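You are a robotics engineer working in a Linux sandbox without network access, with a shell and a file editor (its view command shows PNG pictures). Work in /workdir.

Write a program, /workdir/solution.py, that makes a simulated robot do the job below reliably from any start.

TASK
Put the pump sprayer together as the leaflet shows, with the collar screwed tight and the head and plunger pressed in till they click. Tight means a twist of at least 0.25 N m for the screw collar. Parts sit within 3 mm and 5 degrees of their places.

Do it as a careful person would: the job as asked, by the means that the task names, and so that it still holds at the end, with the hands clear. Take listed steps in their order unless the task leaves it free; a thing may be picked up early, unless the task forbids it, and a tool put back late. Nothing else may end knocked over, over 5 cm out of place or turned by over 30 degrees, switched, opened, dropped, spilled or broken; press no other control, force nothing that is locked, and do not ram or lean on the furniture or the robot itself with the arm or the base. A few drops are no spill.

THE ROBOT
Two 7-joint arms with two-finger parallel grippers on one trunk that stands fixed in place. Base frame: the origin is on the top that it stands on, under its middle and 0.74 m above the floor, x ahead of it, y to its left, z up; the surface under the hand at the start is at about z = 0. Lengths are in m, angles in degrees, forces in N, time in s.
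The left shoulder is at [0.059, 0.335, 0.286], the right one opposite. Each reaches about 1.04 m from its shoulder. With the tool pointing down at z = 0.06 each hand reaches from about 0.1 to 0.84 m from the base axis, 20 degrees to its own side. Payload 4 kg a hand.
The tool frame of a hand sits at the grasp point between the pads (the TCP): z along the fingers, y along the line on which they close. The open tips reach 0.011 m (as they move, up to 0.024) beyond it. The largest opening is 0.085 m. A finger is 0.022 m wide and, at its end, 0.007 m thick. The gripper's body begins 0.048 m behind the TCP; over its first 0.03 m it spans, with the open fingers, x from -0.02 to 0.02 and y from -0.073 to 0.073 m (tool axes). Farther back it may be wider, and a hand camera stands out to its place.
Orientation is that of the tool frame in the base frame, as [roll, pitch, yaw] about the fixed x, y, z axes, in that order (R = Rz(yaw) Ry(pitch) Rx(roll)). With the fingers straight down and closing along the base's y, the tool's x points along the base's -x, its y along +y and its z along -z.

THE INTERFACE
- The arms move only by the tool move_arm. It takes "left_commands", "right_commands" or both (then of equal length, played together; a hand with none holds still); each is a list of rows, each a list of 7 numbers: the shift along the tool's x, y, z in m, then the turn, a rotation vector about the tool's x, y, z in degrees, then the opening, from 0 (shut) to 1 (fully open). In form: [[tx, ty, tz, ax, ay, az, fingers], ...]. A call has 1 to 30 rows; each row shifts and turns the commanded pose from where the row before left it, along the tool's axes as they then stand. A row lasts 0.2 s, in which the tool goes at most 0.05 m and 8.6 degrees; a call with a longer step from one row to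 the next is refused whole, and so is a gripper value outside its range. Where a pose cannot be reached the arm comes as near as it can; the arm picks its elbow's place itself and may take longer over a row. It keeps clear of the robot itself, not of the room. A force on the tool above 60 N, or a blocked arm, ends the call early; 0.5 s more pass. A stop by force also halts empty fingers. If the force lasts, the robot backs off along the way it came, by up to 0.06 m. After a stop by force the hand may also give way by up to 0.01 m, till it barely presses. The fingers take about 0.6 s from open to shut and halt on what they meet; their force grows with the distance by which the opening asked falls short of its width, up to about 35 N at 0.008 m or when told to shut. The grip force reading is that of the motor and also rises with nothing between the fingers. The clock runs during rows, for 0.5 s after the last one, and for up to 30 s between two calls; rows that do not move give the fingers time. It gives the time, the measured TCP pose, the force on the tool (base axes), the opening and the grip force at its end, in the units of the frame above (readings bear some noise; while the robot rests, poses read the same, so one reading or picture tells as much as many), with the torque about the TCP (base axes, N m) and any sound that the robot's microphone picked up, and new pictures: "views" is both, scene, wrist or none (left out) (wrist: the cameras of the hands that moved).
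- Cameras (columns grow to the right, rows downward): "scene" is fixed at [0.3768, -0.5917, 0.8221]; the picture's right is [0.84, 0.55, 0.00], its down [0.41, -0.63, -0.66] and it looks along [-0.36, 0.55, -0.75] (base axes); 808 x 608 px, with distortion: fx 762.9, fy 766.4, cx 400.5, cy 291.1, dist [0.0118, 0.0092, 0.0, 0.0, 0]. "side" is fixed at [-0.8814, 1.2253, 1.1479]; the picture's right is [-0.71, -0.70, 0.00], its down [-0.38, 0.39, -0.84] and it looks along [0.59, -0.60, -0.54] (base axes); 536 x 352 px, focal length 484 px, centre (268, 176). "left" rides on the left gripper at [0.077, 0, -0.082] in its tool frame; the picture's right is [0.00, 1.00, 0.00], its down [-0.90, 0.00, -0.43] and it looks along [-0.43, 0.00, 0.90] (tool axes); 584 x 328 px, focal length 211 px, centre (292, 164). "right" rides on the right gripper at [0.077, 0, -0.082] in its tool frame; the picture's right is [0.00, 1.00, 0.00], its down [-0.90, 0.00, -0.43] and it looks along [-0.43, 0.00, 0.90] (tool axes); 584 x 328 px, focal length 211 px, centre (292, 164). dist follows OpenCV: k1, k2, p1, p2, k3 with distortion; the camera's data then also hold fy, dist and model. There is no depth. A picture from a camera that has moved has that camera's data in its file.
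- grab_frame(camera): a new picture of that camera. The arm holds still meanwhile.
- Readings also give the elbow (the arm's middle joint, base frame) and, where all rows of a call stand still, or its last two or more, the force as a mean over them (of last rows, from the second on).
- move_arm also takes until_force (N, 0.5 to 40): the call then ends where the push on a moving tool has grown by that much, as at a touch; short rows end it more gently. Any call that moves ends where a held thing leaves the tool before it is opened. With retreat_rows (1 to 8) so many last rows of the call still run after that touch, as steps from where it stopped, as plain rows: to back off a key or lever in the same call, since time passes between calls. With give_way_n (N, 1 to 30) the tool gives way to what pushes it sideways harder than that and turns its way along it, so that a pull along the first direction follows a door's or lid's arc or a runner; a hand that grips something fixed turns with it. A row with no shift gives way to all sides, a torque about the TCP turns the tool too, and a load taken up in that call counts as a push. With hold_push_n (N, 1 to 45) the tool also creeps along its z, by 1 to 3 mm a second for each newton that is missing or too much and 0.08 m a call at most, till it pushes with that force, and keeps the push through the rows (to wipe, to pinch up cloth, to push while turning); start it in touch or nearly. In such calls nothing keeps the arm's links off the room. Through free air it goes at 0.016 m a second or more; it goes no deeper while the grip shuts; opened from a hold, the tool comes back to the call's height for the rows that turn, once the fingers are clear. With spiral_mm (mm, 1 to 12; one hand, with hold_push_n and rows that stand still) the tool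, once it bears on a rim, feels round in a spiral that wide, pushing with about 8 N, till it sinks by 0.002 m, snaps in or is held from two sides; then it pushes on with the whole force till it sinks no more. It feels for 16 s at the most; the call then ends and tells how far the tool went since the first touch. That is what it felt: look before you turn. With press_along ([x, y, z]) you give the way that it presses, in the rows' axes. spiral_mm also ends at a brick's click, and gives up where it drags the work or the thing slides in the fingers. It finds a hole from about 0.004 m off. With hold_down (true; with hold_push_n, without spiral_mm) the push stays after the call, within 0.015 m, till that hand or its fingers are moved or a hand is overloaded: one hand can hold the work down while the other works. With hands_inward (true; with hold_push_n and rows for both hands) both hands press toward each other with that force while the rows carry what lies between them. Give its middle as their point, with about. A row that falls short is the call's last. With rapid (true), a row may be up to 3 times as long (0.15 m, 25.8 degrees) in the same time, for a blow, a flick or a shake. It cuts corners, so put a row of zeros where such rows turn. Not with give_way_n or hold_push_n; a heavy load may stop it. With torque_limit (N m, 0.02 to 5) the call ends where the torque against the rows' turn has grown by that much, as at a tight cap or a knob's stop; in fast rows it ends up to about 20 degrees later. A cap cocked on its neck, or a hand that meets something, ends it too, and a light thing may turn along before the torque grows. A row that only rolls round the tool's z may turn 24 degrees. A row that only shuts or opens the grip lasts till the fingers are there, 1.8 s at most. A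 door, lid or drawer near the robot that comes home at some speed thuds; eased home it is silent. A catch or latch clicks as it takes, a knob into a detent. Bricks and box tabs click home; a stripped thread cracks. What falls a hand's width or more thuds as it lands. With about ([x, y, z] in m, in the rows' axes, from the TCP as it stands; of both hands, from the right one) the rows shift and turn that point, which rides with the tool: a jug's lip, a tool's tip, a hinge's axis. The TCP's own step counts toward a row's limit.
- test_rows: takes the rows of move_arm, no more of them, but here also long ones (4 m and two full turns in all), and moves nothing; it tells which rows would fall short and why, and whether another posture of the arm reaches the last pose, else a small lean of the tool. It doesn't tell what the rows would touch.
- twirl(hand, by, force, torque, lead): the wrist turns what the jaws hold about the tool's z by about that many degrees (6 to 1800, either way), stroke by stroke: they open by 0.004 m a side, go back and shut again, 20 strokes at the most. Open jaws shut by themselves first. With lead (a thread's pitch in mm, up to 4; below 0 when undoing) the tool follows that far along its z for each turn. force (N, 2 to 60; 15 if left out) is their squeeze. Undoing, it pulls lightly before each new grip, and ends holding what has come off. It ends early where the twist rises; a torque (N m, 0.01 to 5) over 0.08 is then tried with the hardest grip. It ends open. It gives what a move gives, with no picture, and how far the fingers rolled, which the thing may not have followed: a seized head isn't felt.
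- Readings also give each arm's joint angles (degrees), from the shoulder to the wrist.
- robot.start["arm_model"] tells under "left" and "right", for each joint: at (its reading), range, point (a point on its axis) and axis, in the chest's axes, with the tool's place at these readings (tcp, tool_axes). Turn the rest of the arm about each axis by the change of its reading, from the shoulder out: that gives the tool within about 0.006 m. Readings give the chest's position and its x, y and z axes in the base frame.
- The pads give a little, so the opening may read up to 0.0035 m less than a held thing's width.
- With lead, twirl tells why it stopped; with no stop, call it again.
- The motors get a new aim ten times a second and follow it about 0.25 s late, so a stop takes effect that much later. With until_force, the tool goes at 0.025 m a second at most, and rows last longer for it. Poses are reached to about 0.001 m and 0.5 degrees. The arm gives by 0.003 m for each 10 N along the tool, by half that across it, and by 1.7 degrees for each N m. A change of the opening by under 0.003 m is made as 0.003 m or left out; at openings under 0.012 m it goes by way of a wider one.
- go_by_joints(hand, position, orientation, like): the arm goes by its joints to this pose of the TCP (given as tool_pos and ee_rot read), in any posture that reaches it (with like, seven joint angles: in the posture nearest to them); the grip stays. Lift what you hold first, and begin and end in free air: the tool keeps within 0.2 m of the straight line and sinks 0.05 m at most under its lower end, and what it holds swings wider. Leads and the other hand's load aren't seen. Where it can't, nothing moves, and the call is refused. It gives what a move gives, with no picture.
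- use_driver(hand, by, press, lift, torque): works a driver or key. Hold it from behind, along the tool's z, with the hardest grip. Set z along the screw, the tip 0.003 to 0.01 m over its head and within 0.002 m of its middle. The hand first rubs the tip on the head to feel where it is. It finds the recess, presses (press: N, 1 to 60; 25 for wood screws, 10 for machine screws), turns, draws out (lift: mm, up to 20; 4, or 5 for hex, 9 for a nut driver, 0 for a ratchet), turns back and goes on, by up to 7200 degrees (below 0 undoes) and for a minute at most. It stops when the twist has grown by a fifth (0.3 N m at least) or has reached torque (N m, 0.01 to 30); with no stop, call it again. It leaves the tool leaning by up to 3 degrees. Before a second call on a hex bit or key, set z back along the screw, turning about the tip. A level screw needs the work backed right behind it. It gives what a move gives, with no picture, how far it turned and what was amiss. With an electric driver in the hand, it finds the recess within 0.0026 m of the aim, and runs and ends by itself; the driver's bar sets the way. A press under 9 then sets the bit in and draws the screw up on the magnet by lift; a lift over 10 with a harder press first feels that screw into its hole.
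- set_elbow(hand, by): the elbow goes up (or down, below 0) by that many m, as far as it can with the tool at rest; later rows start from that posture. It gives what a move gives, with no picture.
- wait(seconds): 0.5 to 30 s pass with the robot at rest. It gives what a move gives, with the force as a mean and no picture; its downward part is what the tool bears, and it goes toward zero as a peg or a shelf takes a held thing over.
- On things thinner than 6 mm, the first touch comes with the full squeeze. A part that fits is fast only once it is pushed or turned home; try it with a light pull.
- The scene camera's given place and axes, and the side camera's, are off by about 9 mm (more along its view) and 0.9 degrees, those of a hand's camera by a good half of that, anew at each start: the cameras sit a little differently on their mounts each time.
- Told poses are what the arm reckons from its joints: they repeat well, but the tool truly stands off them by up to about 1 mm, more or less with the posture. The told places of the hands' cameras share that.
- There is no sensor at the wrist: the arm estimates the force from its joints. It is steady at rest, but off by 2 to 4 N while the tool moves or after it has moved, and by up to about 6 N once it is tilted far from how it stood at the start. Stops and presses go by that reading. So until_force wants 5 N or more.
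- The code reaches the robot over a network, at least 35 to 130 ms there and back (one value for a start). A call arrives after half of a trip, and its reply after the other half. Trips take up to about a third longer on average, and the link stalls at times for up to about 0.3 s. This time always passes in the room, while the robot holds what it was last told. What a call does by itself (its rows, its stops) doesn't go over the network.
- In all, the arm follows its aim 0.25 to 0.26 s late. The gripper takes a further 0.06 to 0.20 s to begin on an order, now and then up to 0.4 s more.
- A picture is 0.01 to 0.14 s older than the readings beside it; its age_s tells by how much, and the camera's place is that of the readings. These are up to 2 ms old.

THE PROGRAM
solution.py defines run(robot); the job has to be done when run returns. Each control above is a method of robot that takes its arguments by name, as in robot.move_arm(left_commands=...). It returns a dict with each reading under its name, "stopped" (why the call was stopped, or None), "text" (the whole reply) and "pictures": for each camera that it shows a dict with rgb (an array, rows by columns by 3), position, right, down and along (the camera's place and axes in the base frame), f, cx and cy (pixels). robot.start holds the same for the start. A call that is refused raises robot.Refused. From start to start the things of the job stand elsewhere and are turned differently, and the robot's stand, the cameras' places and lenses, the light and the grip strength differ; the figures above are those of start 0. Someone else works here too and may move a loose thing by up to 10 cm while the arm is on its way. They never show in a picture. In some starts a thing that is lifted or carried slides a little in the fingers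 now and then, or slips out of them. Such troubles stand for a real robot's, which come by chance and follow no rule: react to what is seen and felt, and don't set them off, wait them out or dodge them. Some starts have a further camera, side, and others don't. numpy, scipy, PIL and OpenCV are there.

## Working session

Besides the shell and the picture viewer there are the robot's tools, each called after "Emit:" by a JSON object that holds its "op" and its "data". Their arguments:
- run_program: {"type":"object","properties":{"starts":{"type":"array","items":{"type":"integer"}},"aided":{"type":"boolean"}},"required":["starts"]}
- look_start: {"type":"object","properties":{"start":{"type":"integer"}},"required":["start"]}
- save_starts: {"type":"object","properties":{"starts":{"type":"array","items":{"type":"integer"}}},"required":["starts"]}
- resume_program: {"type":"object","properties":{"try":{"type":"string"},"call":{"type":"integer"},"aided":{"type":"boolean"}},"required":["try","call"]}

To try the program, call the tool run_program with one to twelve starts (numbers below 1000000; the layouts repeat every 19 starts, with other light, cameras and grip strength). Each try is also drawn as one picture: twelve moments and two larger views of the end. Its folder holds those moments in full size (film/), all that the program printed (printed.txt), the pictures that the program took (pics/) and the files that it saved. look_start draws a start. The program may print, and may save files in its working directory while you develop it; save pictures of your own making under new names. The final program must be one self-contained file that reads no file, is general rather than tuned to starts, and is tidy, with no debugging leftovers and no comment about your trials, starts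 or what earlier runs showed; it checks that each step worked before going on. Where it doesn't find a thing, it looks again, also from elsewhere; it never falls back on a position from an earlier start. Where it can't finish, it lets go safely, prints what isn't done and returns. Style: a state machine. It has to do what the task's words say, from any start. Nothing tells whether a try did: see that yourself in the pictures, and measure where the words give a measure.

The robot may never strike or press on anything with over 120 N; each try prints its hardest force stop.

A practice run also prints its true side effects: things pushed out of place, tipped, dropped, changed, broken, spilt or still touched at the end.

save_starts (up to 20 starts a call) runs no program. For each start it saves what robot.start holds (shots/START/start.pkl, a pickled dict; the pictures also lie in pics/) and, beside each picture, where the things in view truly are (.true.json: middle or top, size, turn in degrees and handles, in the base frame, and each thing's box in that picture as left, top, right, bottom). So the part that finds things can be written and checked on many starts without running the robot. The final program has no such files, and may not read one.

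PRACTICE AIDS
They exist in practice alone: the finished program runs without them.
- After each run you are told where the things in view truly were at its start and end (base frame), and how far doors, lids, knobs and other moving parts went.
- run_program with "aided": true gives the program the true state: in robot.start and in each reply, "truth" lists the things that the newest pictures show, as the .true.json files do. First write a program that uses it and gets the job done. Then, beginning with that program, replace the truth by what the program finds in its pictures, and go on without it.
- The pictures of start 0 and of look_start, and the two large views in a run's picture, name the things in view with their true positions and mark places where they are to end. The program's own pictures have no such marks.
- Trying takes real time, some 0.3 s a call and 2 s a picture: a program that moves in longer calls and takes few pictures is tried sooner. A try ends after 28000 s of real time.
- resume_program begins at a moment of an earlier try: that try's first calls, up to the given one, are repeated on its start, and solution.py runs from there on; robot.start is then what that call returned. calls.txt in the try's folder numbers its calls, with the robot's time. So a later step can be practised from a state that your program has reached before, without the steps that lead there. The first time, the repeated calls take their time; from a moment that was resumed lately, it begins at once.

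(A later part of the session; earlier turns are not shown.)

View /workdir/v/sc0.png

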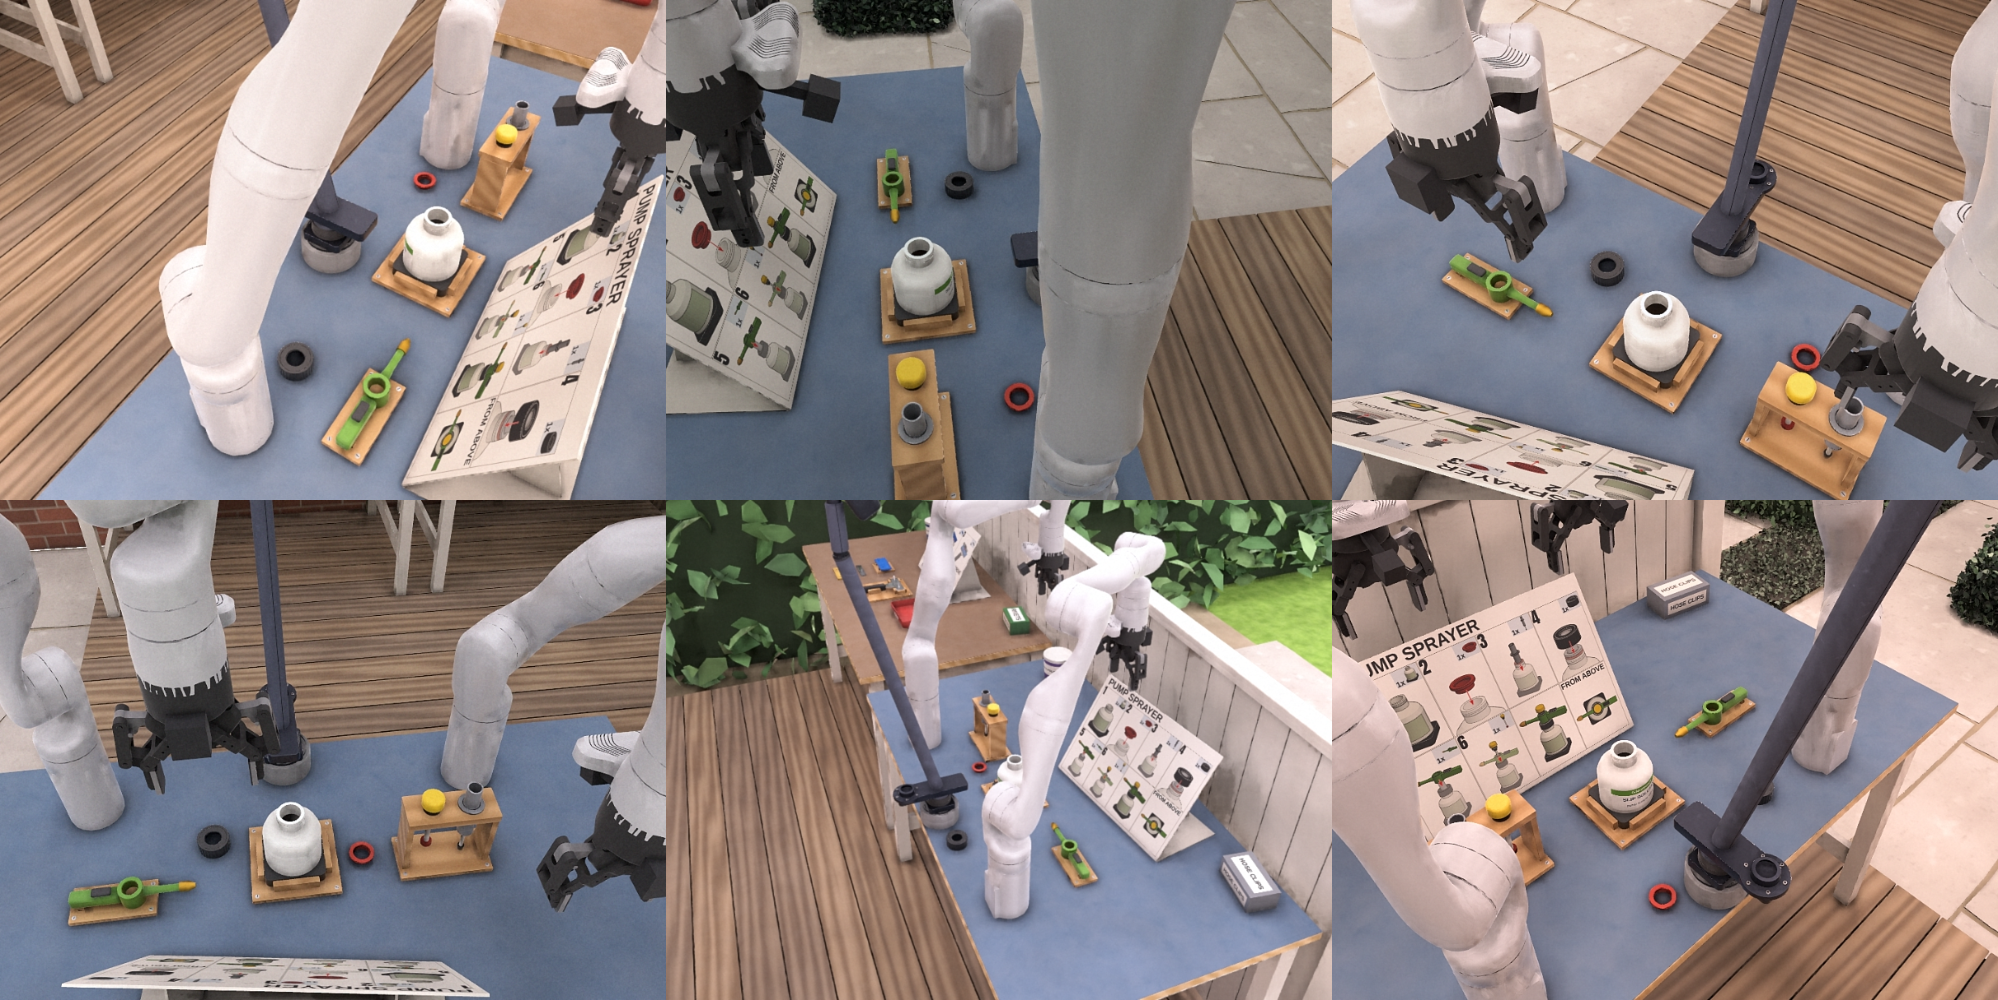

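View /workdir/v/sc6.png

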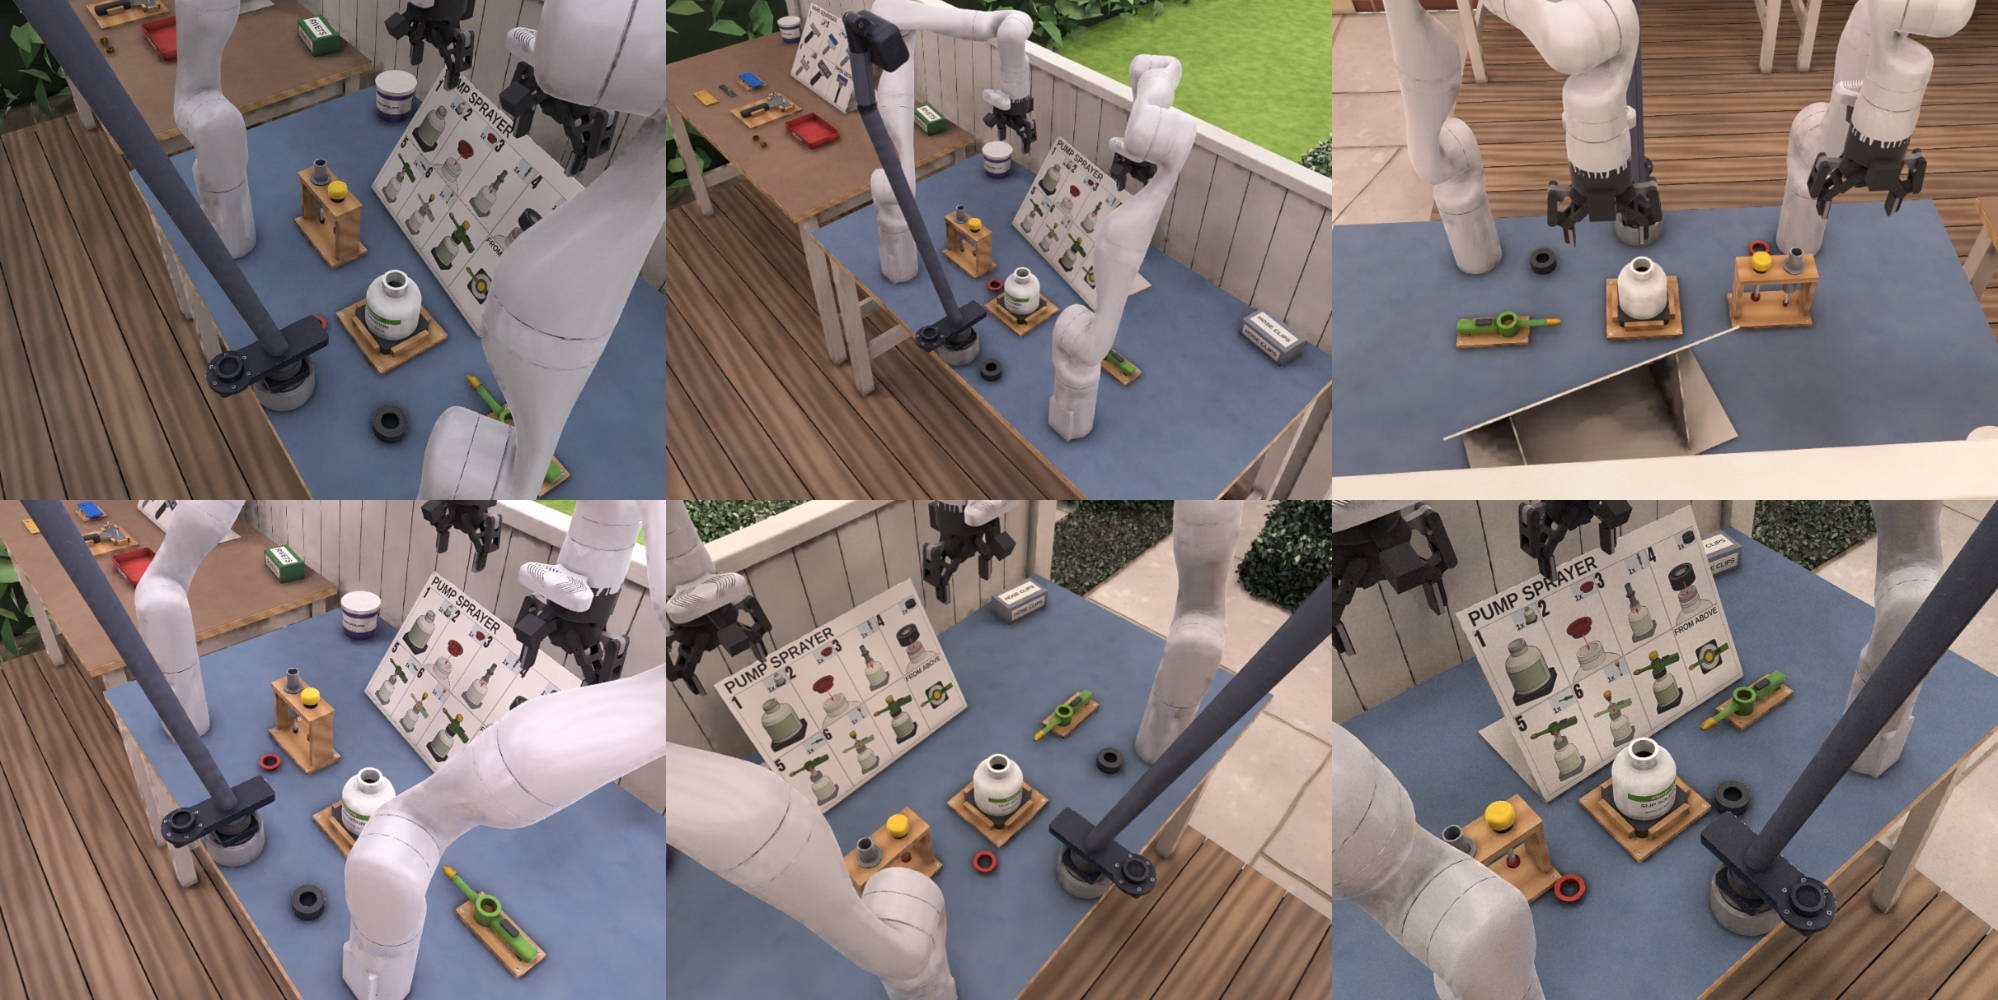

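View /workdir/v/sc12.png

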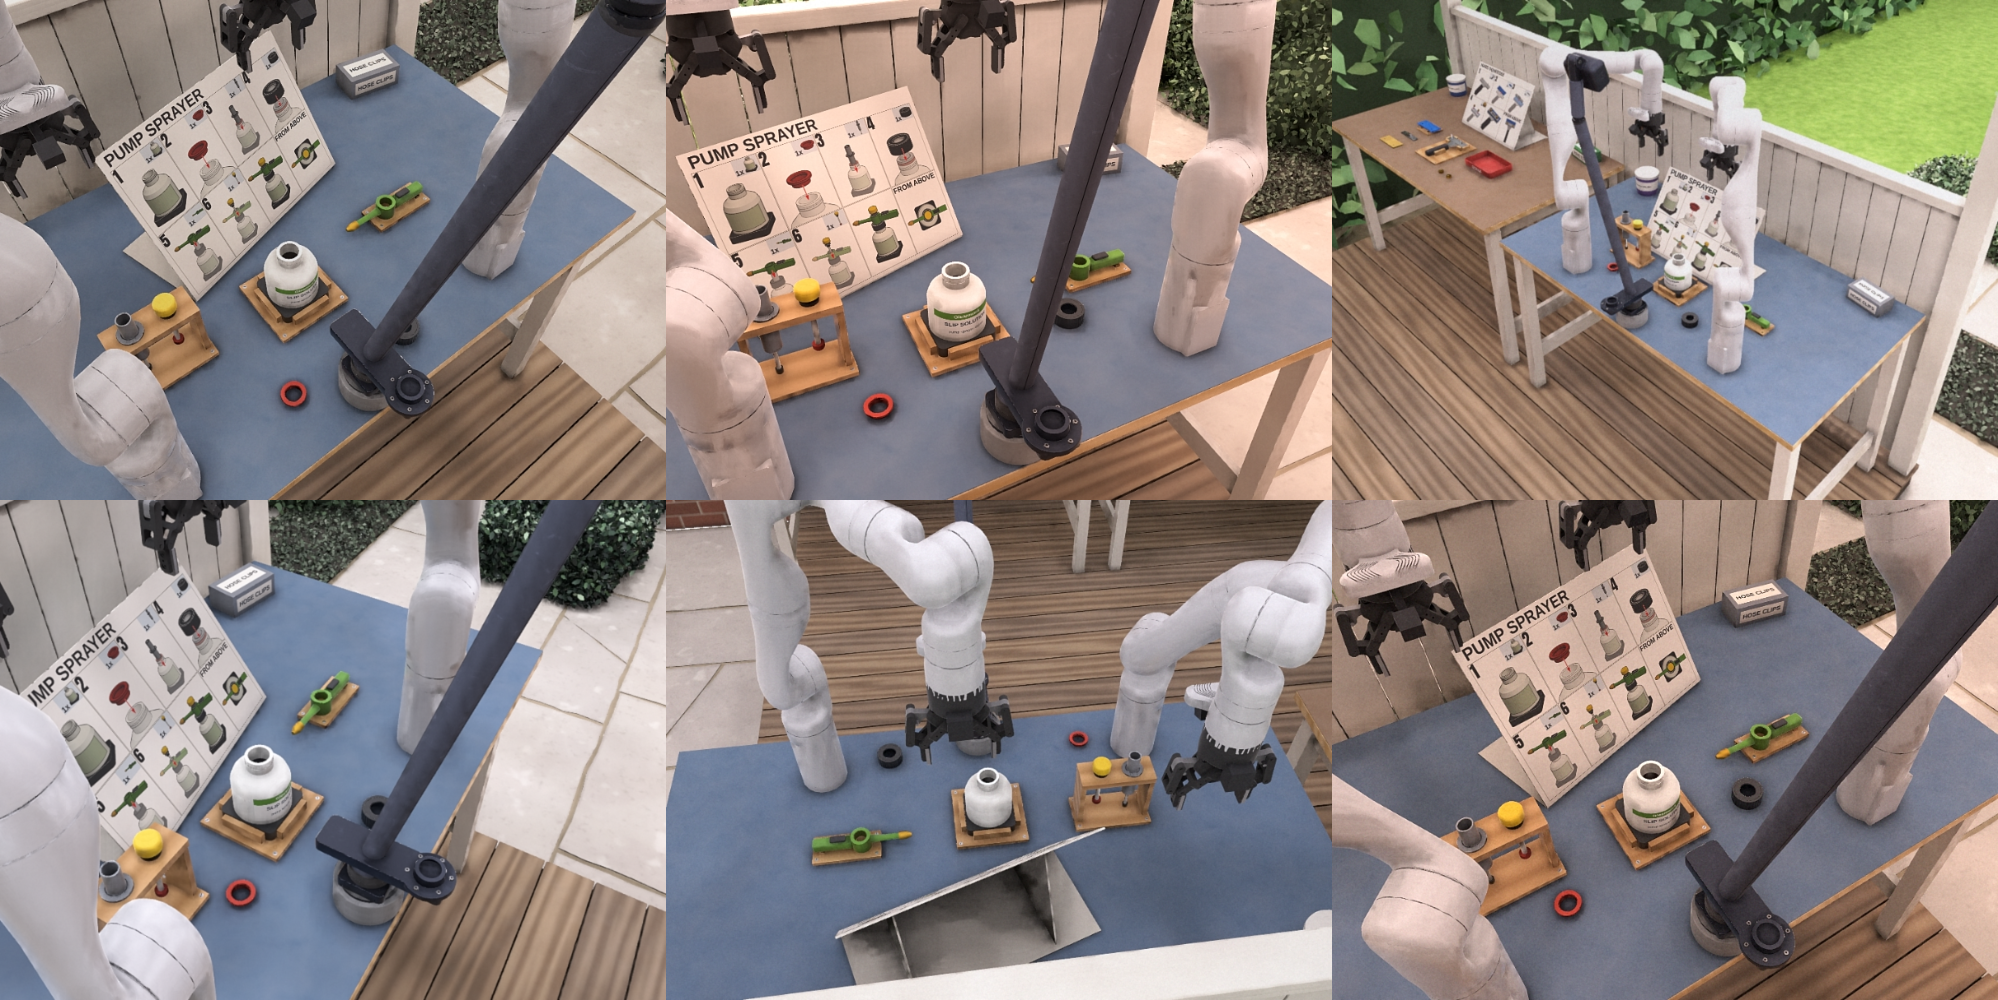

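```bash
cd /workdir; cat > rect_leaf.py <<'E'
import cv2,numpy as np
im=cv2.imread('shots/11/pics/000_scene.png')
c=im[0:400,130:520]
cv2.imwrite('v/leaf.png',cv2.resize(c,None,fx=3.5,fy=3.5,interpolation=cv2.INTER_CUBIC))
im=cv2.imread('shots/0/pics/000_right.png')
cv2.imwrite('v/leaf2.png',cv2.resize(im[::-1,::-1][40:300,120:584],None,fx=3.5,fy=3.5,interpolation=cv2.INTER_CUBIC))
E
python3 rect_leaf.py
```

```text
(no output)
```

View /workdir/v/leaf.png

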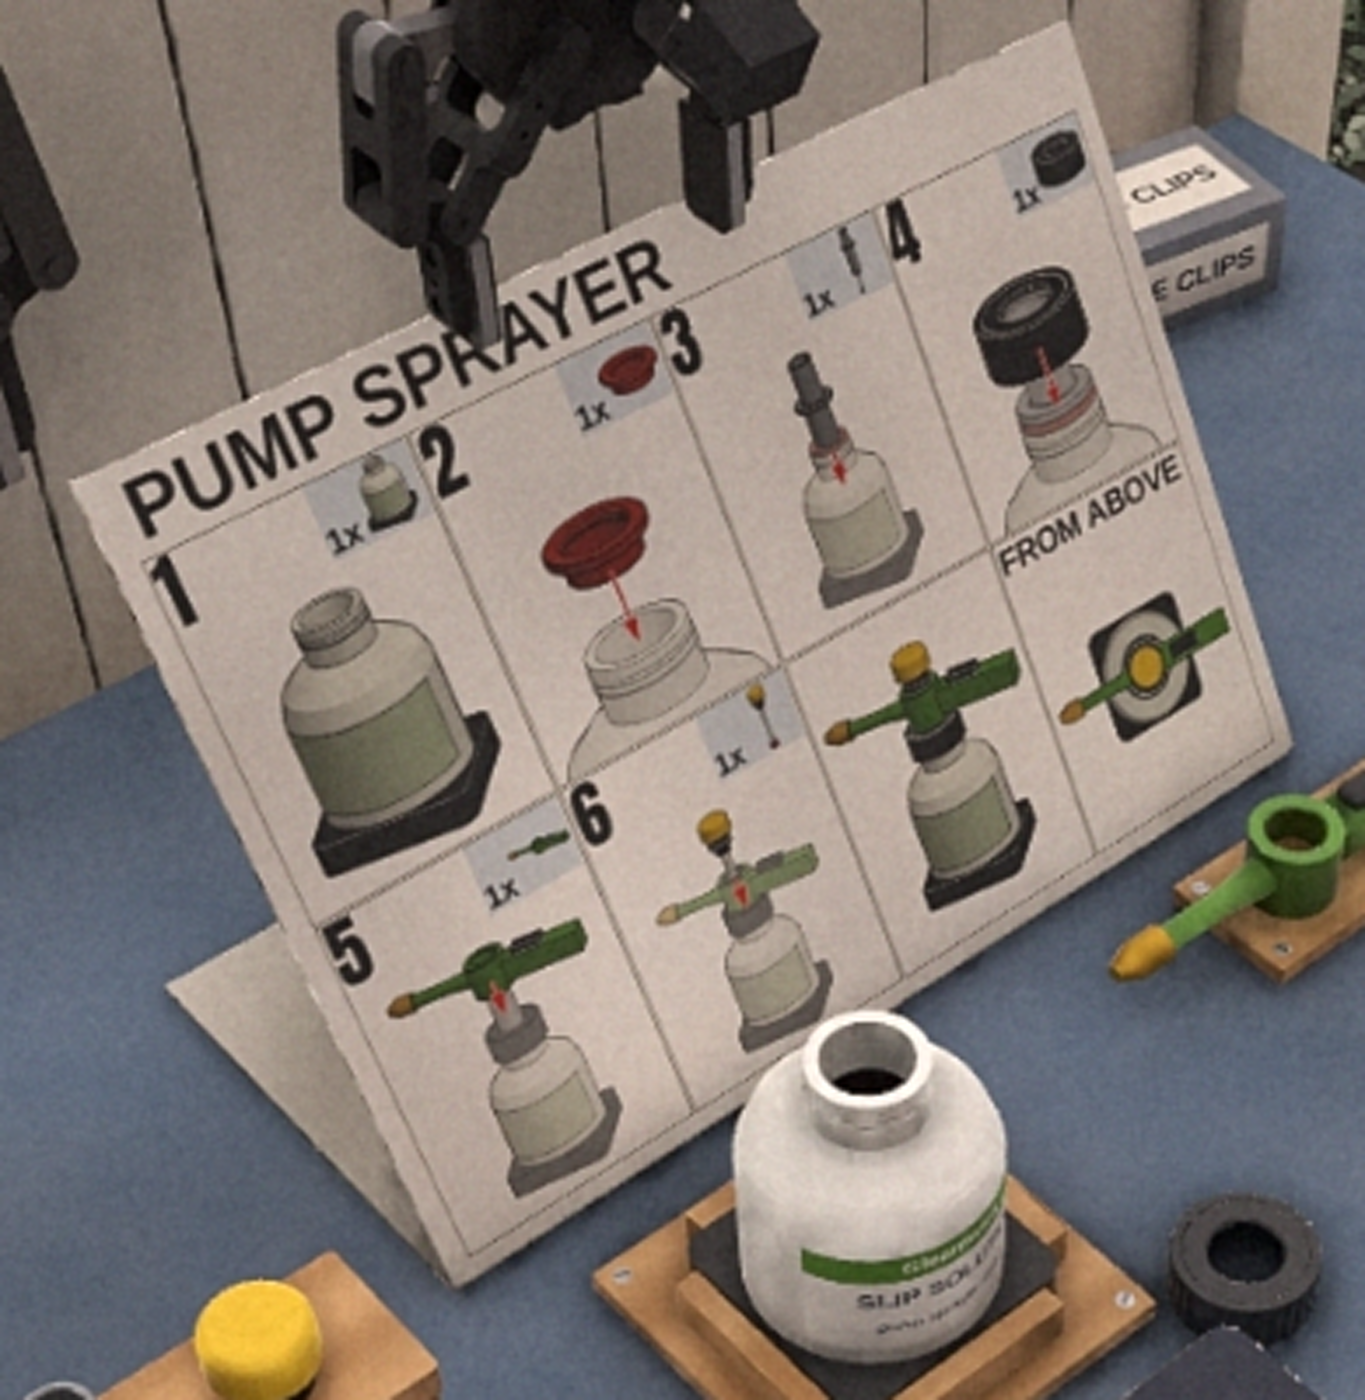

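View /workdir/v/leaf2.png

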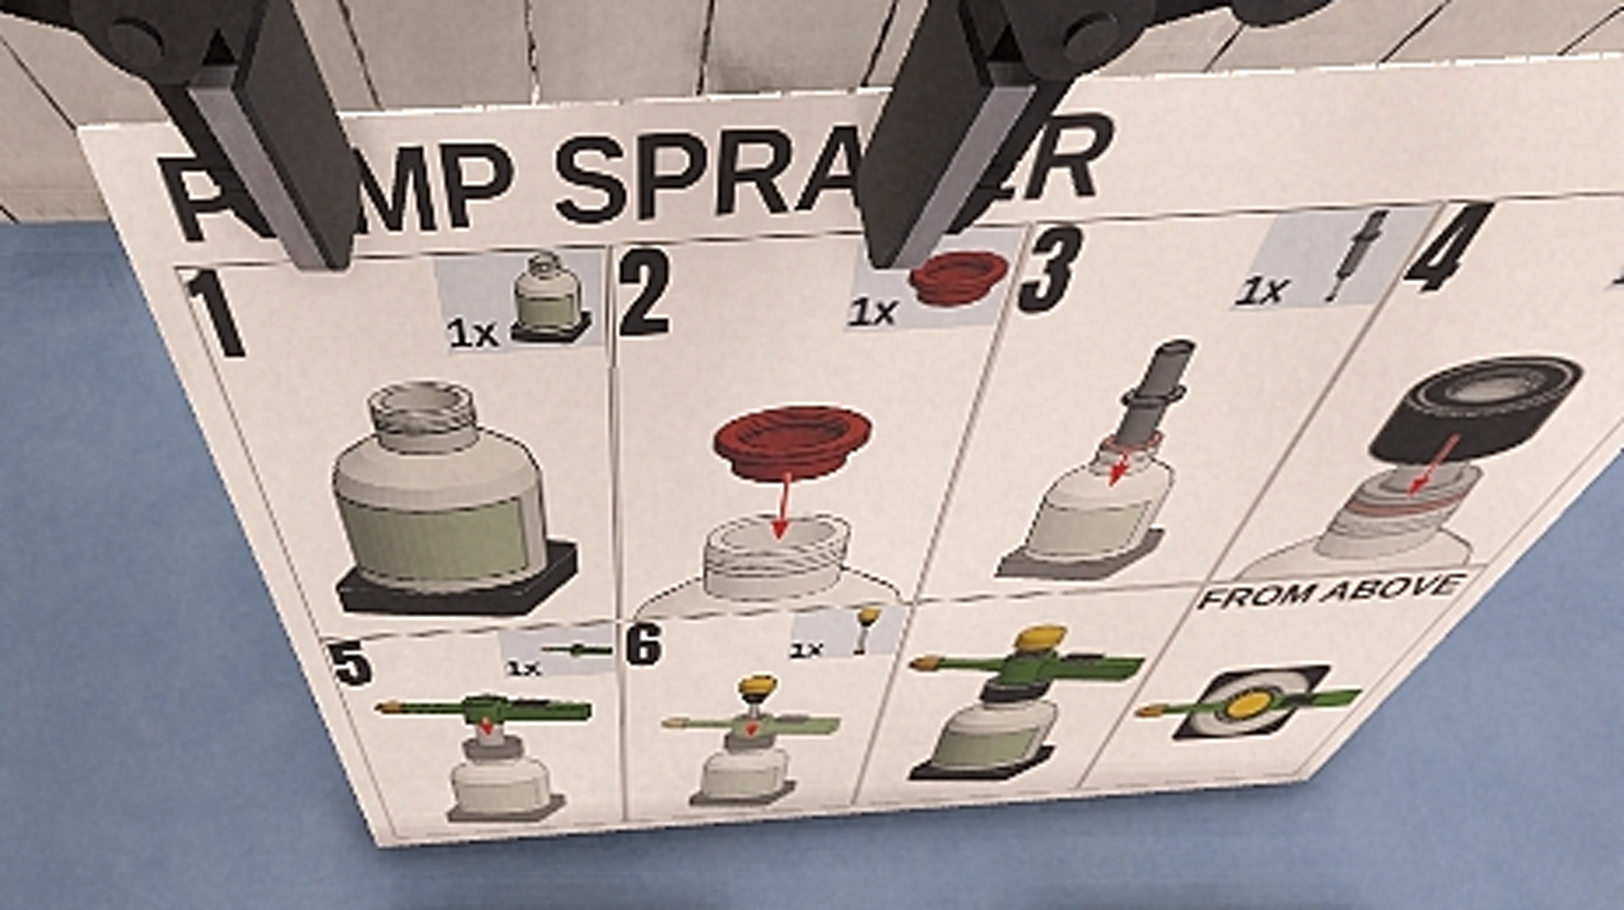

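```bash
cd /workdir; mkdir -p dev; cat > dev/base.py <<'E'
import math, pickle, time
import numpy as np, cv2
from scipy.spatial.transform import Rotation as Rot

def rpy(a): return Rot.from_euler('xyz', a, degrees=True).as_matrix()
def rz(d): return Rot.from_euler('z', d, degrees=True).as_matrix()
DOWN = np.diag([-1., 1., -1.])
def down(yaw=0., pitch=0., roll=0.):
    return rz(yaw) @ DOWN @ Rot.from_euler('yx', [pitch, roll], degrees=True).as_matrix()

class Dev:
    def __init__(s, robot):
        s.r = robot; s.last = robot.start; s.grip = {'left': 1., 'right': 1.}; s.log = []
    def pose(s, h):
        return np.array(s.last[h + '_tool_pos']), rpy(s.last[h + '_ee_rot'])
    def rows(s, h, p, R, g=None, step=0.04, turn=8., n=None):
        p0, R0 = s.pose(h); g = s.grip[h] if g is None else g
        p = np.array(p, float)
        rv = Rot.from_matrix(R0.T @ R).as_rotvec()
        n = n or max(1, math.ceil(np.linalg.norm(p - p0) / step), math.ceil(np.degrees(np.linalg.norm(rv)) / turn))
        out = []; Rc = R0; dR = Rot.from_rotvec(rv / n).as_matrix()
        for i in range(n):
            out.append([*map(float, Rc.T @ (p - p0) / n), *map(float, np.degrees(rv / n)), float(g)]); Rc = Rc @ dR
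        return out
    def call(s, name, tag='', **kw):
        r = getattr(s.r, name)(**kw)
        if 'left_tool_pos' in r: s.last = r
        s.log.append((tag, name, kw, r))
        return r
    def show(s, h, tag=''):
        r = s.last
        print(f"{tag:14s} t={r['time']} {h} p={r[h+'_tool_pos']} r={r[h+'_ee_rot']} F={r[h+'_force']} T={r[h+'_wrist_torque']} w={r[h+'_gripper_width']} gf={r[h+'_grip_force']} q={r[h+'_joint angles']} stop={r['stopped']}", {k: v for k, v in r.items() if not k.startswith(('left_', 'right_', 'chest', 'pictures', 'text', 'time', 'stopped', 'truth'))} or '')
    def go(s, h, p, R=None, g=None, step=0.04, turn=8., tag='', still=0, **kw):
        R = s.pose(h)[1] if R is None else R
        rows = s.rows(h, p, R, g, step, turn)
        if g is not None: s.grip[h] = g
        rows += [[0, 0, 0, 0, 0, 0, s.grip[h]]] * still
        while rows:
            k = dict(kw)
            if len(rows) > 30: k.pop('views', None)
            r = s.call('move_arm', tag, **{h + '_commands': rows[:30]}, **k); rows = rows[30:]
            if r['stopped']: break
        s.show(h, tag)
        return r
    def jaw(s, h, g, tag='jaw', n=1, **kw):
        s.grip[h] = g
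        r = s.call('move_arm', tag, **{h + '_commands': [[0, 0, 0, 0, 0, 0, g]] * n}, **kw); s.show(h, tag); return r
    def truth(s, name):
        for r in [l[3] for l in s.log[::-1]] + [s.r.start]:
            for t in r.get('truth') or []:
                if t['name'] == name: return t
    def save(s, fn='log.pkl'):
        pickle.dump((s.r.start, s.log), open(fn, 'wb'))
E
cat > dev/e1.py <<'E'
def run(robot):
    d = Dev(robot)
    print(robot.start.get('truth'))
    T = {t['name']: np.array(t['centre']) for t in robot.start['truth']}
    b = T['sprayer bottle']
    try:
        d.go('left', [0.30, 0.30, 0.36], down(), views='wrist', tag='L0')
        d.go('right', [b[0], b[1], 0.32], down(), views='both', tag='R0')
        print(d.last['text'])
        d.go('right', [b[0], b[1], 0.22], down(), views='wrist', tag='R1')
        d.go('right', [b[0], b[1], 0.155], down(), views='wrist', tag='R2')
        d.go('right', [b[0], b[1], 0.155], down(90), views='wrist', tag='R3')
        d.go('right', [b[0], b[1], 0.22], down(90), views='wrist', tag='R4')
        c = T['screw collar']
        d.go('right', [c[0], c[1], 0.22], down(90), views='wrist', tag='R5')
        d.go('right', [c[0], c[1], 0.05], down(90), views='both', tag='R6')
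        d.go('right', [c[0], c[1], 0.15], down(90), tag='R7')
        c = T['sprayer head']
        d.go('right', [c[0], c[1], 0.15], down(0), views='wrist', tag='R8')
        d.go('right', [c[0], c[1], 0.07], down(0), views='wrist', tag='R9')
        d.go('right', [c[0], c[1], 0.07], down(90), views='wrist', tag='R10')
        c = T['pump barrel']
        d.go('left', [c[0], c[1], 0.3], down(0), views='wrist', tag='L1')
        d.go('left', [c[0], c[1], 0.2], down(0), views='wrist', tag='L2')
        c = T['pump plunger']
        d.go('left', [c[0], c[1], 0.2], down(0), views='wrist', tag='L3')
        c = T['neck seal']
        d.go('left', [c[0], c[1], 0.22], down(-90), views='wrist', tag='L4')
        d.go('left', [c[0], c[1], 0.04], down(-90), views='both', tag='L5')
    finally:
        d.save()
E
cat dev/base.py dev/e1.py > solution.py
```

```text
(no output)
```

Emit:
{"op": "run_program", "data": {"starts": [1], "aided": true}}

```text
start 1: the program ran to its end; ended at 24 s after 17 calls; force stops 0; side effects: none; picture: runs/002_start1/film.png
truly, at the start (base frame, m): neck seal middle [0.095, 0.188, 0.006], turned -88.0 degrees; pump barrel middle [0.23, 0.27, 0.092], turned -90.0 degrees; screw collar middle [0.131, -0.245, 0.011], turned -59.0 degrees; sprayer head middle [0.25, -0.248, 0.025], turned -90.0 degrees; pump plunger middle [0.23, 0.21, 0.099], turned -90.0 degrees; sprayer leaflet middle [0.476, -0.063, 0.133], turned -97.0 degrees; sprayer bottle middle [0.21, 0.0, 0.069], turned -90.0 degrees
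truly, at the end (base frame, m): neck seal middle [0.095, 0.188, 0.006], turned -88.0 degrees; pump barrel middle [0.23, 0.27, 0.092], turned -90.0 degrees; screw collar middle [0.131, -0.245, 0.011], turned -59.0 degrees; sprayer head middle [0.25, -0.248, 0.025], turned -90.0 degrees; pump plunger middle [0.23, 0.21, 0.099], turned -90.0 degrees; sprayer bottle middle [0.21, 0.0, 0.069], turned -90.0 degrees; sprayer leaflet middle [0.476, -0.063, 0.133], turned -97.0 degrees
ort by 0.009 m and 6.0 degrees)", "right joints allow a turn about the tool's z of": [0.0, 0.0]}
R9             t=16.0 right p=[0.1332, -0.2448, 0.2029] r=[179.8, -0.1, -91.1] F=[-2.5, 0.7, 1.0] T=[-0.11, -0.34, 0.06] w=0.0853 gf=0.1 q=[-20.4, 51.6, -138.5, 142.2, 31.4, 82.3, 133.5] stop=None {'right hand out of reach, approached as far as the arm can': "row 1 (row 1: the arm would meet the robot's body; short by 0.015 m and 7.0 degrees)", "right joints allow a turn about the tool's z of": [0.0, 0.0]}
R10            t=16.7 right p=[0.1332, -0.2448, 0.2029] r=[179.8, -0.1, -91.1] F=[-2.6, 0.7, 1.0] T=[-0.1, -0.35, 0.05] w=0.0853 gf=0.0 q=[-20.4, 51.6, -138.5, 142.2, 31.4, 82.3, 133.5] stop=None {'right hand out of reach, approached as far as the arm can': "row 1 (row 1: the arm would meet the robot's body; short by 0.035 m and 0.0 degrees)", "right joints allow a turn about the tool's z of": [0.0, 0.0]}
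L1             t=17.9 left p=[0.2298, 0.2705, 0.2998] r=[179.9, 0.1, 179.9] F=[-0.9, 1.3, 0.0] T=[0.05, 0.08, -0.02] w=0.0853 gf=0.0 q=[7.5, -17.3, -7.8, 121.5, -2.2, 75.6, 165.6] stop=None {"left joints allow a turn about the tool's z of": [10.0, -360.0]}
L2             t=19.1 left p=[0.2296, 0.2695, 0.2001] r=[179.9, -0.2, -180.0] F=[-1.5, -0.8, 1.0] T=[0.24, -0.11, 0.15] w=0.0853 gf=0.0 q=[8.5, -9.2, -8.9, 136.6, -1.8, 52.7, 163.8] stop=None {"left joints allow a turn about the tool's z of": [10.0, -360.0]}
L3             t=20.3 left p=[0.2307, 0.2092, 0.2001] r=[-179.9, 0.0, 180.0] F=[-1.6, 1.4, -0.1] T=[0.0, 0.1, 0.07] w=0.0853 gf=0.2 q=[14.2, -4.9, -18.8, 133.0, -2.1, 51.6, 148.3] stop=None {"left joints allow a turn about the tool's z of": [30.0, -360.0]}
L4             t=23.2 left p=[0.1129, 0.1907, 0.2176] r=[179.7, 0.2, 101.7] F=[-1.2, 0.1, -0.3] T=[0.08, 0.03, -0.02] w=0.0853 gf=0.0 q=[97.5, -18.9, 19.4, 138.3, 7.5, 59.6, 175.5] stop=None {'left hand out of reach, approached as far as the arm can': "row 11 (row 11: the arm would meet the robot's body; short by 0.007 m and 4.0 degrees)", "left joints allow a turn about the tool's z of": [0.0, -340.0]}
L5             t=24.0 left p=[0.1131, 0.191, 0.2177] r=[179.8, 0.2, 101.8] F=[-1.1, 0.0, -0.3] T=[0.08, 0.03, -0.02] w=0.0853 gf=0.0 q=[97.3, -19.0, 19.4, 138.3, 7.4, 59.7, 175.6] stop=None {'left hand out of reach, approached as far as the arm can': "row 1 (row 1: the arm would meet the robot's body; short by 0.036 m and 2.0 degrees)", "left joints allow a turn about the tool's z of": [0.0, -340.0]}
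```

```bash
cd /workdir; ls runs/002_start1 runs/002_start1/*/; cut -c1-520 runs/002_start1/printed.txt | head -60; cat runs/002_start1/calls.txt | cut -c1-200
```

```text
runs/002_start1:
calls.txt
film
film.png
log.pkl
pics
printed.txt
solution.py

runs/002_start1/film/:
00_0s.png
01_3s.png
02_3s.png
03_9s.png
04_9s.png
05_14s.png
06_14s.png
07_19s.png
08_19s.png
09_24s.png
10_24s.png
11_24s.png

runs/002_start1/pics/:
000_left.json
000_left.png
000_right.json
000_right.png
000_scene.json
000_scene.png
000_side.json
000_side.png
001_left.json
001_left.png
002_right.json
002_right.png
002_scene.json
002_scene.png
003_right.json
003_right.png
004_right.json
004_right.png
005_right.json
005_right.png
007_right.json
007_right.png
008_right.json
008_right.png
009_right.json
009_right.png
009_scene.json
009_scene.png
011_right.json
011_right.png
012_right.json
012_right.png
013_right.json
013_right.png
014_left.json
014_left.png
015_left.json
015_left.png
017_left.json
017_left.png
018_left.json
018_left.png
019_left.json
019_left.png
019_scene.json
019_scene.png
[{'name': 'neck seal', 'centre': [0.095, 0.188, 0.006], 'size': [0.041, 0.041, 0.012], 'yaw': -88.0, 'tilt': 0, 'foot_top_z': [0.0, 0.012]}, {'name': 'pump barrel', 'centre': [0.23, 0.27, 0.092], 'size': [0.04, 0.04, 0.156], 'yaw': -90.0, 'tilt': 0, 'foot_top_z': [0.014, 0.17]}, {'name': 'screw collar', 'centre': [0.131, -0.245, 0.011], 'size': [0.053, 0.053, 0.022], 'yaw': -59.0, 'tilt': 0, 'foot_top_z': [0.0, 0.022]}, {'name': 'sprayer head', 'centre': [0.25, -0.248, 0.025], 'size': [0.188, 0.038, 0.031], 'yaw': 
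L0             t=1.5 left p=[0.2997, 0.3003, 0.3599] r=[-179.9, 0.0, 180.0] F=[-1.1, -0.3, 0.0] T=[0.16, -0.07, 0.05] w=0.0853 gf=0.1 q=[4.5, -9.7, -1.7, 105.4, -0.4, 84.3, 173.9] stop=None {"left joints allow a turn about the tool's z of": [0.0, -360.0]}
R0             t=3.5 right p=[0.2098, -0.0001, 0.3198] r=[-179.9, 0.0, 180.0] F=[-2.1, -1.1, 1.0] T=[0.26, -0.18, 0.06] w=0.0853 gf=0.1 q=[37.0, 10.2, -33.9, 94.8, 5.9, 76.8, 108.1] stop=None {"right joints allow a turn about the tool's z of": [290.0, -70.0]}
time: 3.5
left_tool_pos: [0.2997, 0.3004, 0.3598]
left_ee_rot: [180.0, 0.0, 180.0]
left_force: [-1.2, -0.3, 0.0]
left_wrist_torque: [0.16, -0.09, 0.04]
left_gripper_width: 0.0853
left_grip_force: 0.1
left_joint angles: [4.6, -9.7, -1.8, 105.4, -0.3, 84.3, 173.8]
left_elbow: [-0.0101, 0.341, 0.701]
right_tool_pos: [0.2098, -0.0001, 0.3198]
right_ee_rot: [-179.9, 0.0, 180.0]
right_force: [-2.1, -1.1, 1.0]
right_wrist_torque: [0.26, -0.18, 0.06]
right_gripper_width: 0.0853
right_grip_force: 0.1
right_joint angles: [37.0, 10.2, -33.9, 94.8, 5.9, 76.8, 108.1]
right_elbow: [0.1201, -0.292, 0.7009]
right joints allow a turn about the tool's z of: [290.0, -70.0]
chest position: [0.0001, -0.0001, 0.2859]
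chest axes: [[1.0, 0.0, 0.0], [0.0, 1.0, 0.0], [0.0, 0.0, 1.0]]
R1             t=4.7 right p=[0.21, 0.0003, 0.2201] r=[-179.9, 0.0, 180.0] F=[-2.9, 1.3, 1.3] T=[-0.18, -0.3, 0.01] w=0.0853 gf=0.0 q=[38.8, 16.3, -33.3, 107.7, 10.3, 59.1, 103.5] stop=None {"right joints allow a turn about the tool's z of": [300.0, -130.0]}
R2             t=5.7 right p=[0.2101, 0.0003, 0.1543] r=[-179.8, -0.1, 180.0] F=[-0.6, -1.9, 0.6] T=[0.29, -0.05, 0.0] w=0.0853 gf=0.1 q=[41.5, 22.6, -31.2, 114.2, 15.7, 47.5, 98.5] stop=None {"right joints allow a turn about the tool's z of": [340.0, -140.0]}
R3             t=8.7 right p=[0.2111, 0.0003, 0.1563] r=[-179.9, 0.4, -90.0] F=[-2.1, -1.1, 0.5] T=[-0.05, -0.27, -0.07] w=0.0853 gf=0.0 q=[22.3, 32.4, -61.5, 113.9, 35.5, 54.5, 168.2] stop=None {"right joints allow a turn about the tool's z of": [360.0, -50.0]}
R4             t=9.7 right p=[0.2088, 0.0002, 0.2204] r=[-179.8, 0.2, -90.1] F=[-0.5, 0.7, 2.3] T=[-0.1, 0.03, 0.01] w=0.0853 gf=0.2 q=[13.8, 33.7, -78.1, 107.4, 35.8, 68.9, 165.8] stop=None {"right joints allow a turn about the tool's z of": [360.0, -40.0]}
R5             t=12.8 right p=[0.1323, -0.2449, 0.2203] r=[179.9, 0.1, -90.2] F=[0.0, 2.1, -0.3] T=[-0.24, 0.18, -0.05] w=0.0853 gf=0.0 q=[-21.3, 51.4, -141.4, 139.6, 29.3, 85.3, 135.1] stop=None {"right joints allow a turn about the tool's z of": [0.0, 0.0]}
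R6             t=13.6 right p=[0.1312, -0.2445, 0.204] r=[179.8, -0.1, -90.1] F=[-1.0, -0.5, 1.4] T=[0.11, -0.14, 0.0] w=0.0853 gf=0.1 q=[-19.9, 51.3, -138.8, 142.1, 31.1, 82.3, 133.9] stop=None {'right hand out of reach, approached as far as the arm can': "row 1 (row 1: the arm would meet the robot's body; short by 0.017 m and 0.0 degrees)", "right joints allow a turn about the tool's z of": [0.0, 0.0]}
R7             t=14.4 right p=[0.1312, -0.2445, 0.204] r=[179.8, -0.1, -90.1] F=[-1.0, -0.5, 1.4] T=[0.11, -0.14, -0.01] w=0.0853 gf=0.0 q=[-20.0, 51.4, -138.8, 142.1, 31.1, 82.3, 133.9] stop=None {'right hand out of reach, approached as far as the arm can': "row 1 (row 1: the arm would meet the robot's body; short by 0.027 m and 0.0 degrees)", "right joints allow a turn about the tool's z of": [0.0, 0.0]}
R8             t=15.2 right p=[0.1332, -0.2448, 0.2029] r=[179.8, 0.0, -91.2] F=[-2.5, 0.7, 1.0] T=[-0.1, -0.34, 0.06] w=0.0853 gf=0.2 q=[-20.5, 51.6, -138.5, 142.2, 31.4, 82.3, 133.5] stop=None {'right hand out of reach, approached as far as the arm can': "row 1 (row 1: the arm would meet the robot's body; short by 0.009 m and 6.0 degrees)", "right joints allow a turn about the tool's z of": [0.0, 0.0]}
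R9             t=16.0 right p=[0.1332, -0.2448, 0.2029] r=[179.8, -0.1, -91.1] F=[-2.5, 0.7, 1.0] T=[-0.11, -0.34, 0.06] w=0.0853 gf=0.1 q=[-20.4, 51.6, -138.5, 142.2, 31.4, 82.3, 133.5] stop=None {'right hand out of reach, approached as far as the arm can': "row 1 (row 1: the arm would meet the robot's body; short by 0.015 m and 7.0 degrees)", "right joints allow a turn about the tool's z of": [0.0, 0.0]}
R10            t=16.7 right p=[0.1332, -0.2448, 0.2029] r=[179.8, -0.1, -91.1] F=[-2.6, 0.7, 1.0] T=[-0.1, -0.35, 0.05] w=0.0853 gf=0.0 q=[-20.4, 51.6, -138.5, 142.2, 31.4, 82.3, 133.5] stop=None {'right hand out of reach, approached as far as the arm can': "row 1 (row 1: the arm would meet the robot's body; short by 0.035 m and 0.0 degrees)", "right joints allow a turn about the tool's z of": [0.0, 0.0]}
L1             t=17.9 left p=[0.2298, 0.2705, 0.2998] r=[179.9, 0.1, 179.9] F=[-0.9, 1.3, 0.0] T=[0.05, 0.08, -0.02] w=0.0853 gf=0.0 q=[7.5, -17.3, -7.8, 121.5, -2.2, 75.6, 165.6] stop=None {"left joints allow a turn about the tool's z of": [10.0, -360.0]}
L2             t=19.1 left p=[0.2296, 0.2695, 0.2001] r=[179.9, -0.2, -180.0] F=[-1.5, -0.8, 1.0] T=[0.24, -0.11, 0.15] w=0.0853 gf=0.0 q=[8.5, -9.2, -8.9, 136.6, -1.8, 52.7, 163.8] stop=None {"left joints allow a turn about the tool's z of": [10.0, -360.0]}
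L3             t=20.3 left p=[0.2307, 0.2092, 0.2001] r=[-179.9, 0.0, 180.0] F=[-1.6, 1.4, -0.1] T=[0.0, 0.1, 0.07] w=0.0853 gf=0.2 q=[14.2, -4.9, -18.8, 133.0, -2.1, 51.6, 148.3] stop=None {"left joints allow a turn about the tool's z of": [30.0, -360.0]}
L4             t=23.2 left p=[0.1129, 0.1907, 0.2176] r=[179.7, 0.2, 101.7] F=[-1.2, 0.1, -0.3] T=[0.08, 0.03, -0.02] w=0.0853 gf=0.0 q=[97.5, -18.9, 19.4, 138.3, 7.5, 59.6, 175.5] stop=None {'left hand out of reach, approached as far as the arm can': "row 11 (row 11: the arm would meet the robot's body; short by 0.007 m and 4.0 degrees)", "left joints allow a turn about the tool's z of": [0.0, -340.0]}
L5             t=24.0 left p=[0.1131, 0.191, 0.2177] r=[179.8, 0.2, 101.8] F=[-1.1, 0.0, -0.3] T=[0.08, 0.03, -0.02] w=0.0853 gf=0.0 q=[97.3, -19.0, 19.4, 138.3, 7.4, 59.7, 175.6] stop=None {'left hand out of reach, approached as far as the arm can': "row 1 (row 1: the arm would meet the robot's body; short by 0.036 m and 2.0 degrees)", "left joints allow a turn about the tool's z of": [0.0, -340.0]}
1 1.5 s move_arm
2 3.5 s move_arm
3 4.7 s move_arm
4 5.7 s move_arm
5 8.7 s move_arm
6 9.7 s move_arm
7 12.8 s move_arm
8 13.6 s move_arm
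9 14.4 s move_arm
10 15.2 s move_arm
11 16.0 s move_arm
12 16.7 s move_arm
13 17.9 s move_arm
14 19.1 s move_arm
15 20.3 s move_arm
16 23.2 s move_arm
17 24.0 s move_arm
```

View /workdir/runs/002_start1/film.png

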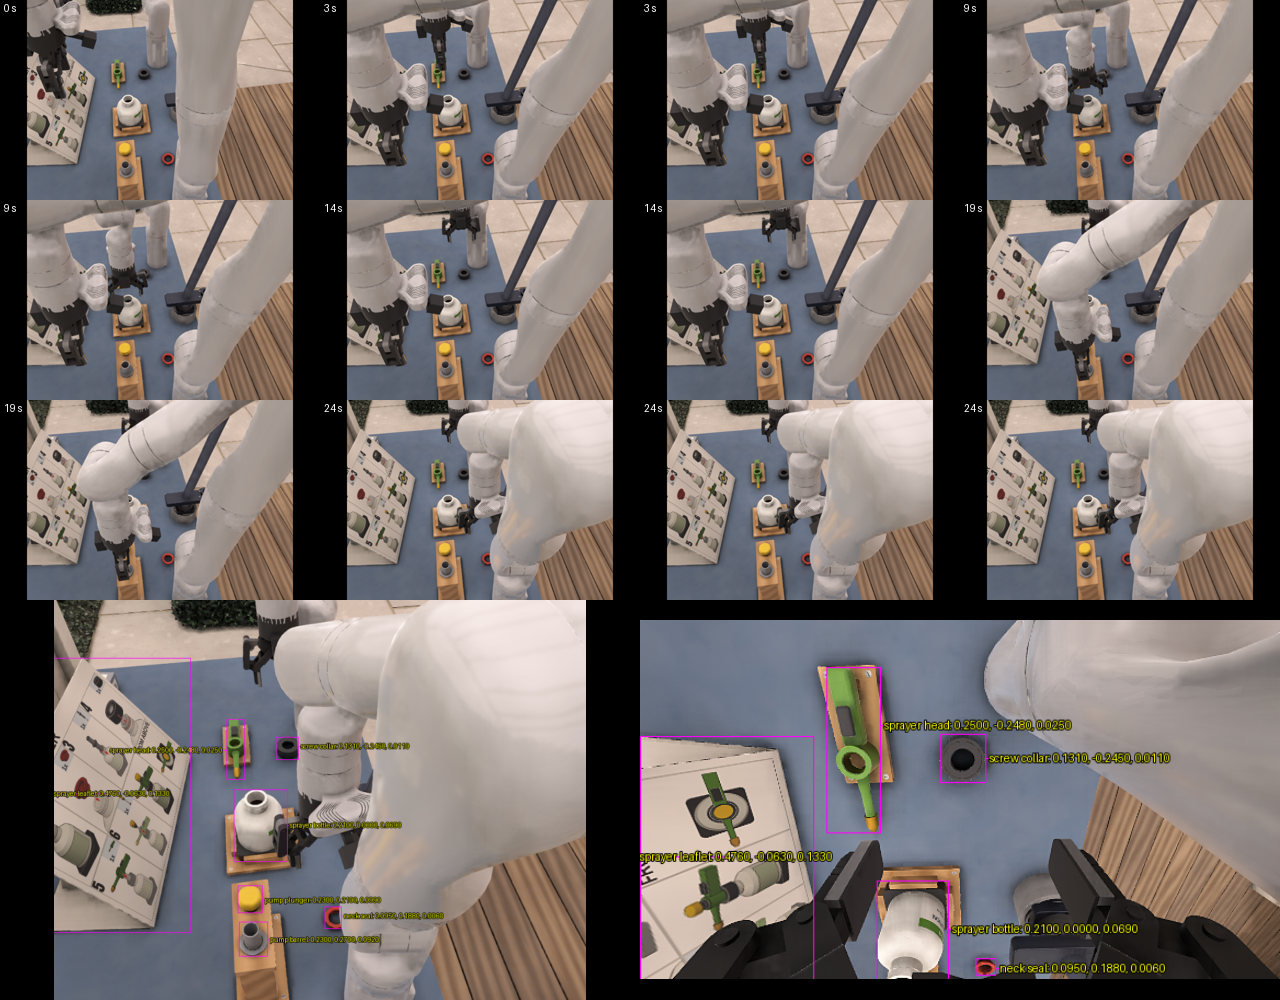

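```bash
cd /workdir; cat > dev/mont.py <<'E'
import sys,cv2,numpy as np,os
def mont(files,out,cols=3,scale=1.0):
    ims=[]
    for f in files:
        im=cv2.imread(f) if isinstance(f,str) else f
        im=cv2.resize(im,None,fx=scale,fy=scale,interpolation=cv2.INTER_CUBIC if scale>=1 else cv2.INTER_AREA)
        if isinstance(f,str): cv2.putText(im,os.path.basename(f)[:-4],(4,16),0,0.55,(0,255,255),2)
        ims.append(im)
    H=max(i.shape[0] for i in ims);W=max(i.shape[1] for i in ims)
    ims=[cv2.copyMakeBorder(i,0,H-i.shape[0]+2,0,W-i.shape[1]+2,0) for i in ims]
    while len(ims)%cols: ims.append(np.zeros_like(ims[0]))
    cv2.imwrite(out,np.vstack([np.hstack(ims[i:i+cols]) for i in range(0,len(ims),cols)]))
if __name__=='__main__':
    mont(sys.argv[4:],sys.argv[1],int(sys.argv[2]),float(sys.argv[3]))
E
P=runs/002_start1/pics; python3 dev/mont.py v/m.png 3 1.1 $P/00[2-8]_right.png $P/01[4578]_left.png
```

```text
(no output)
```

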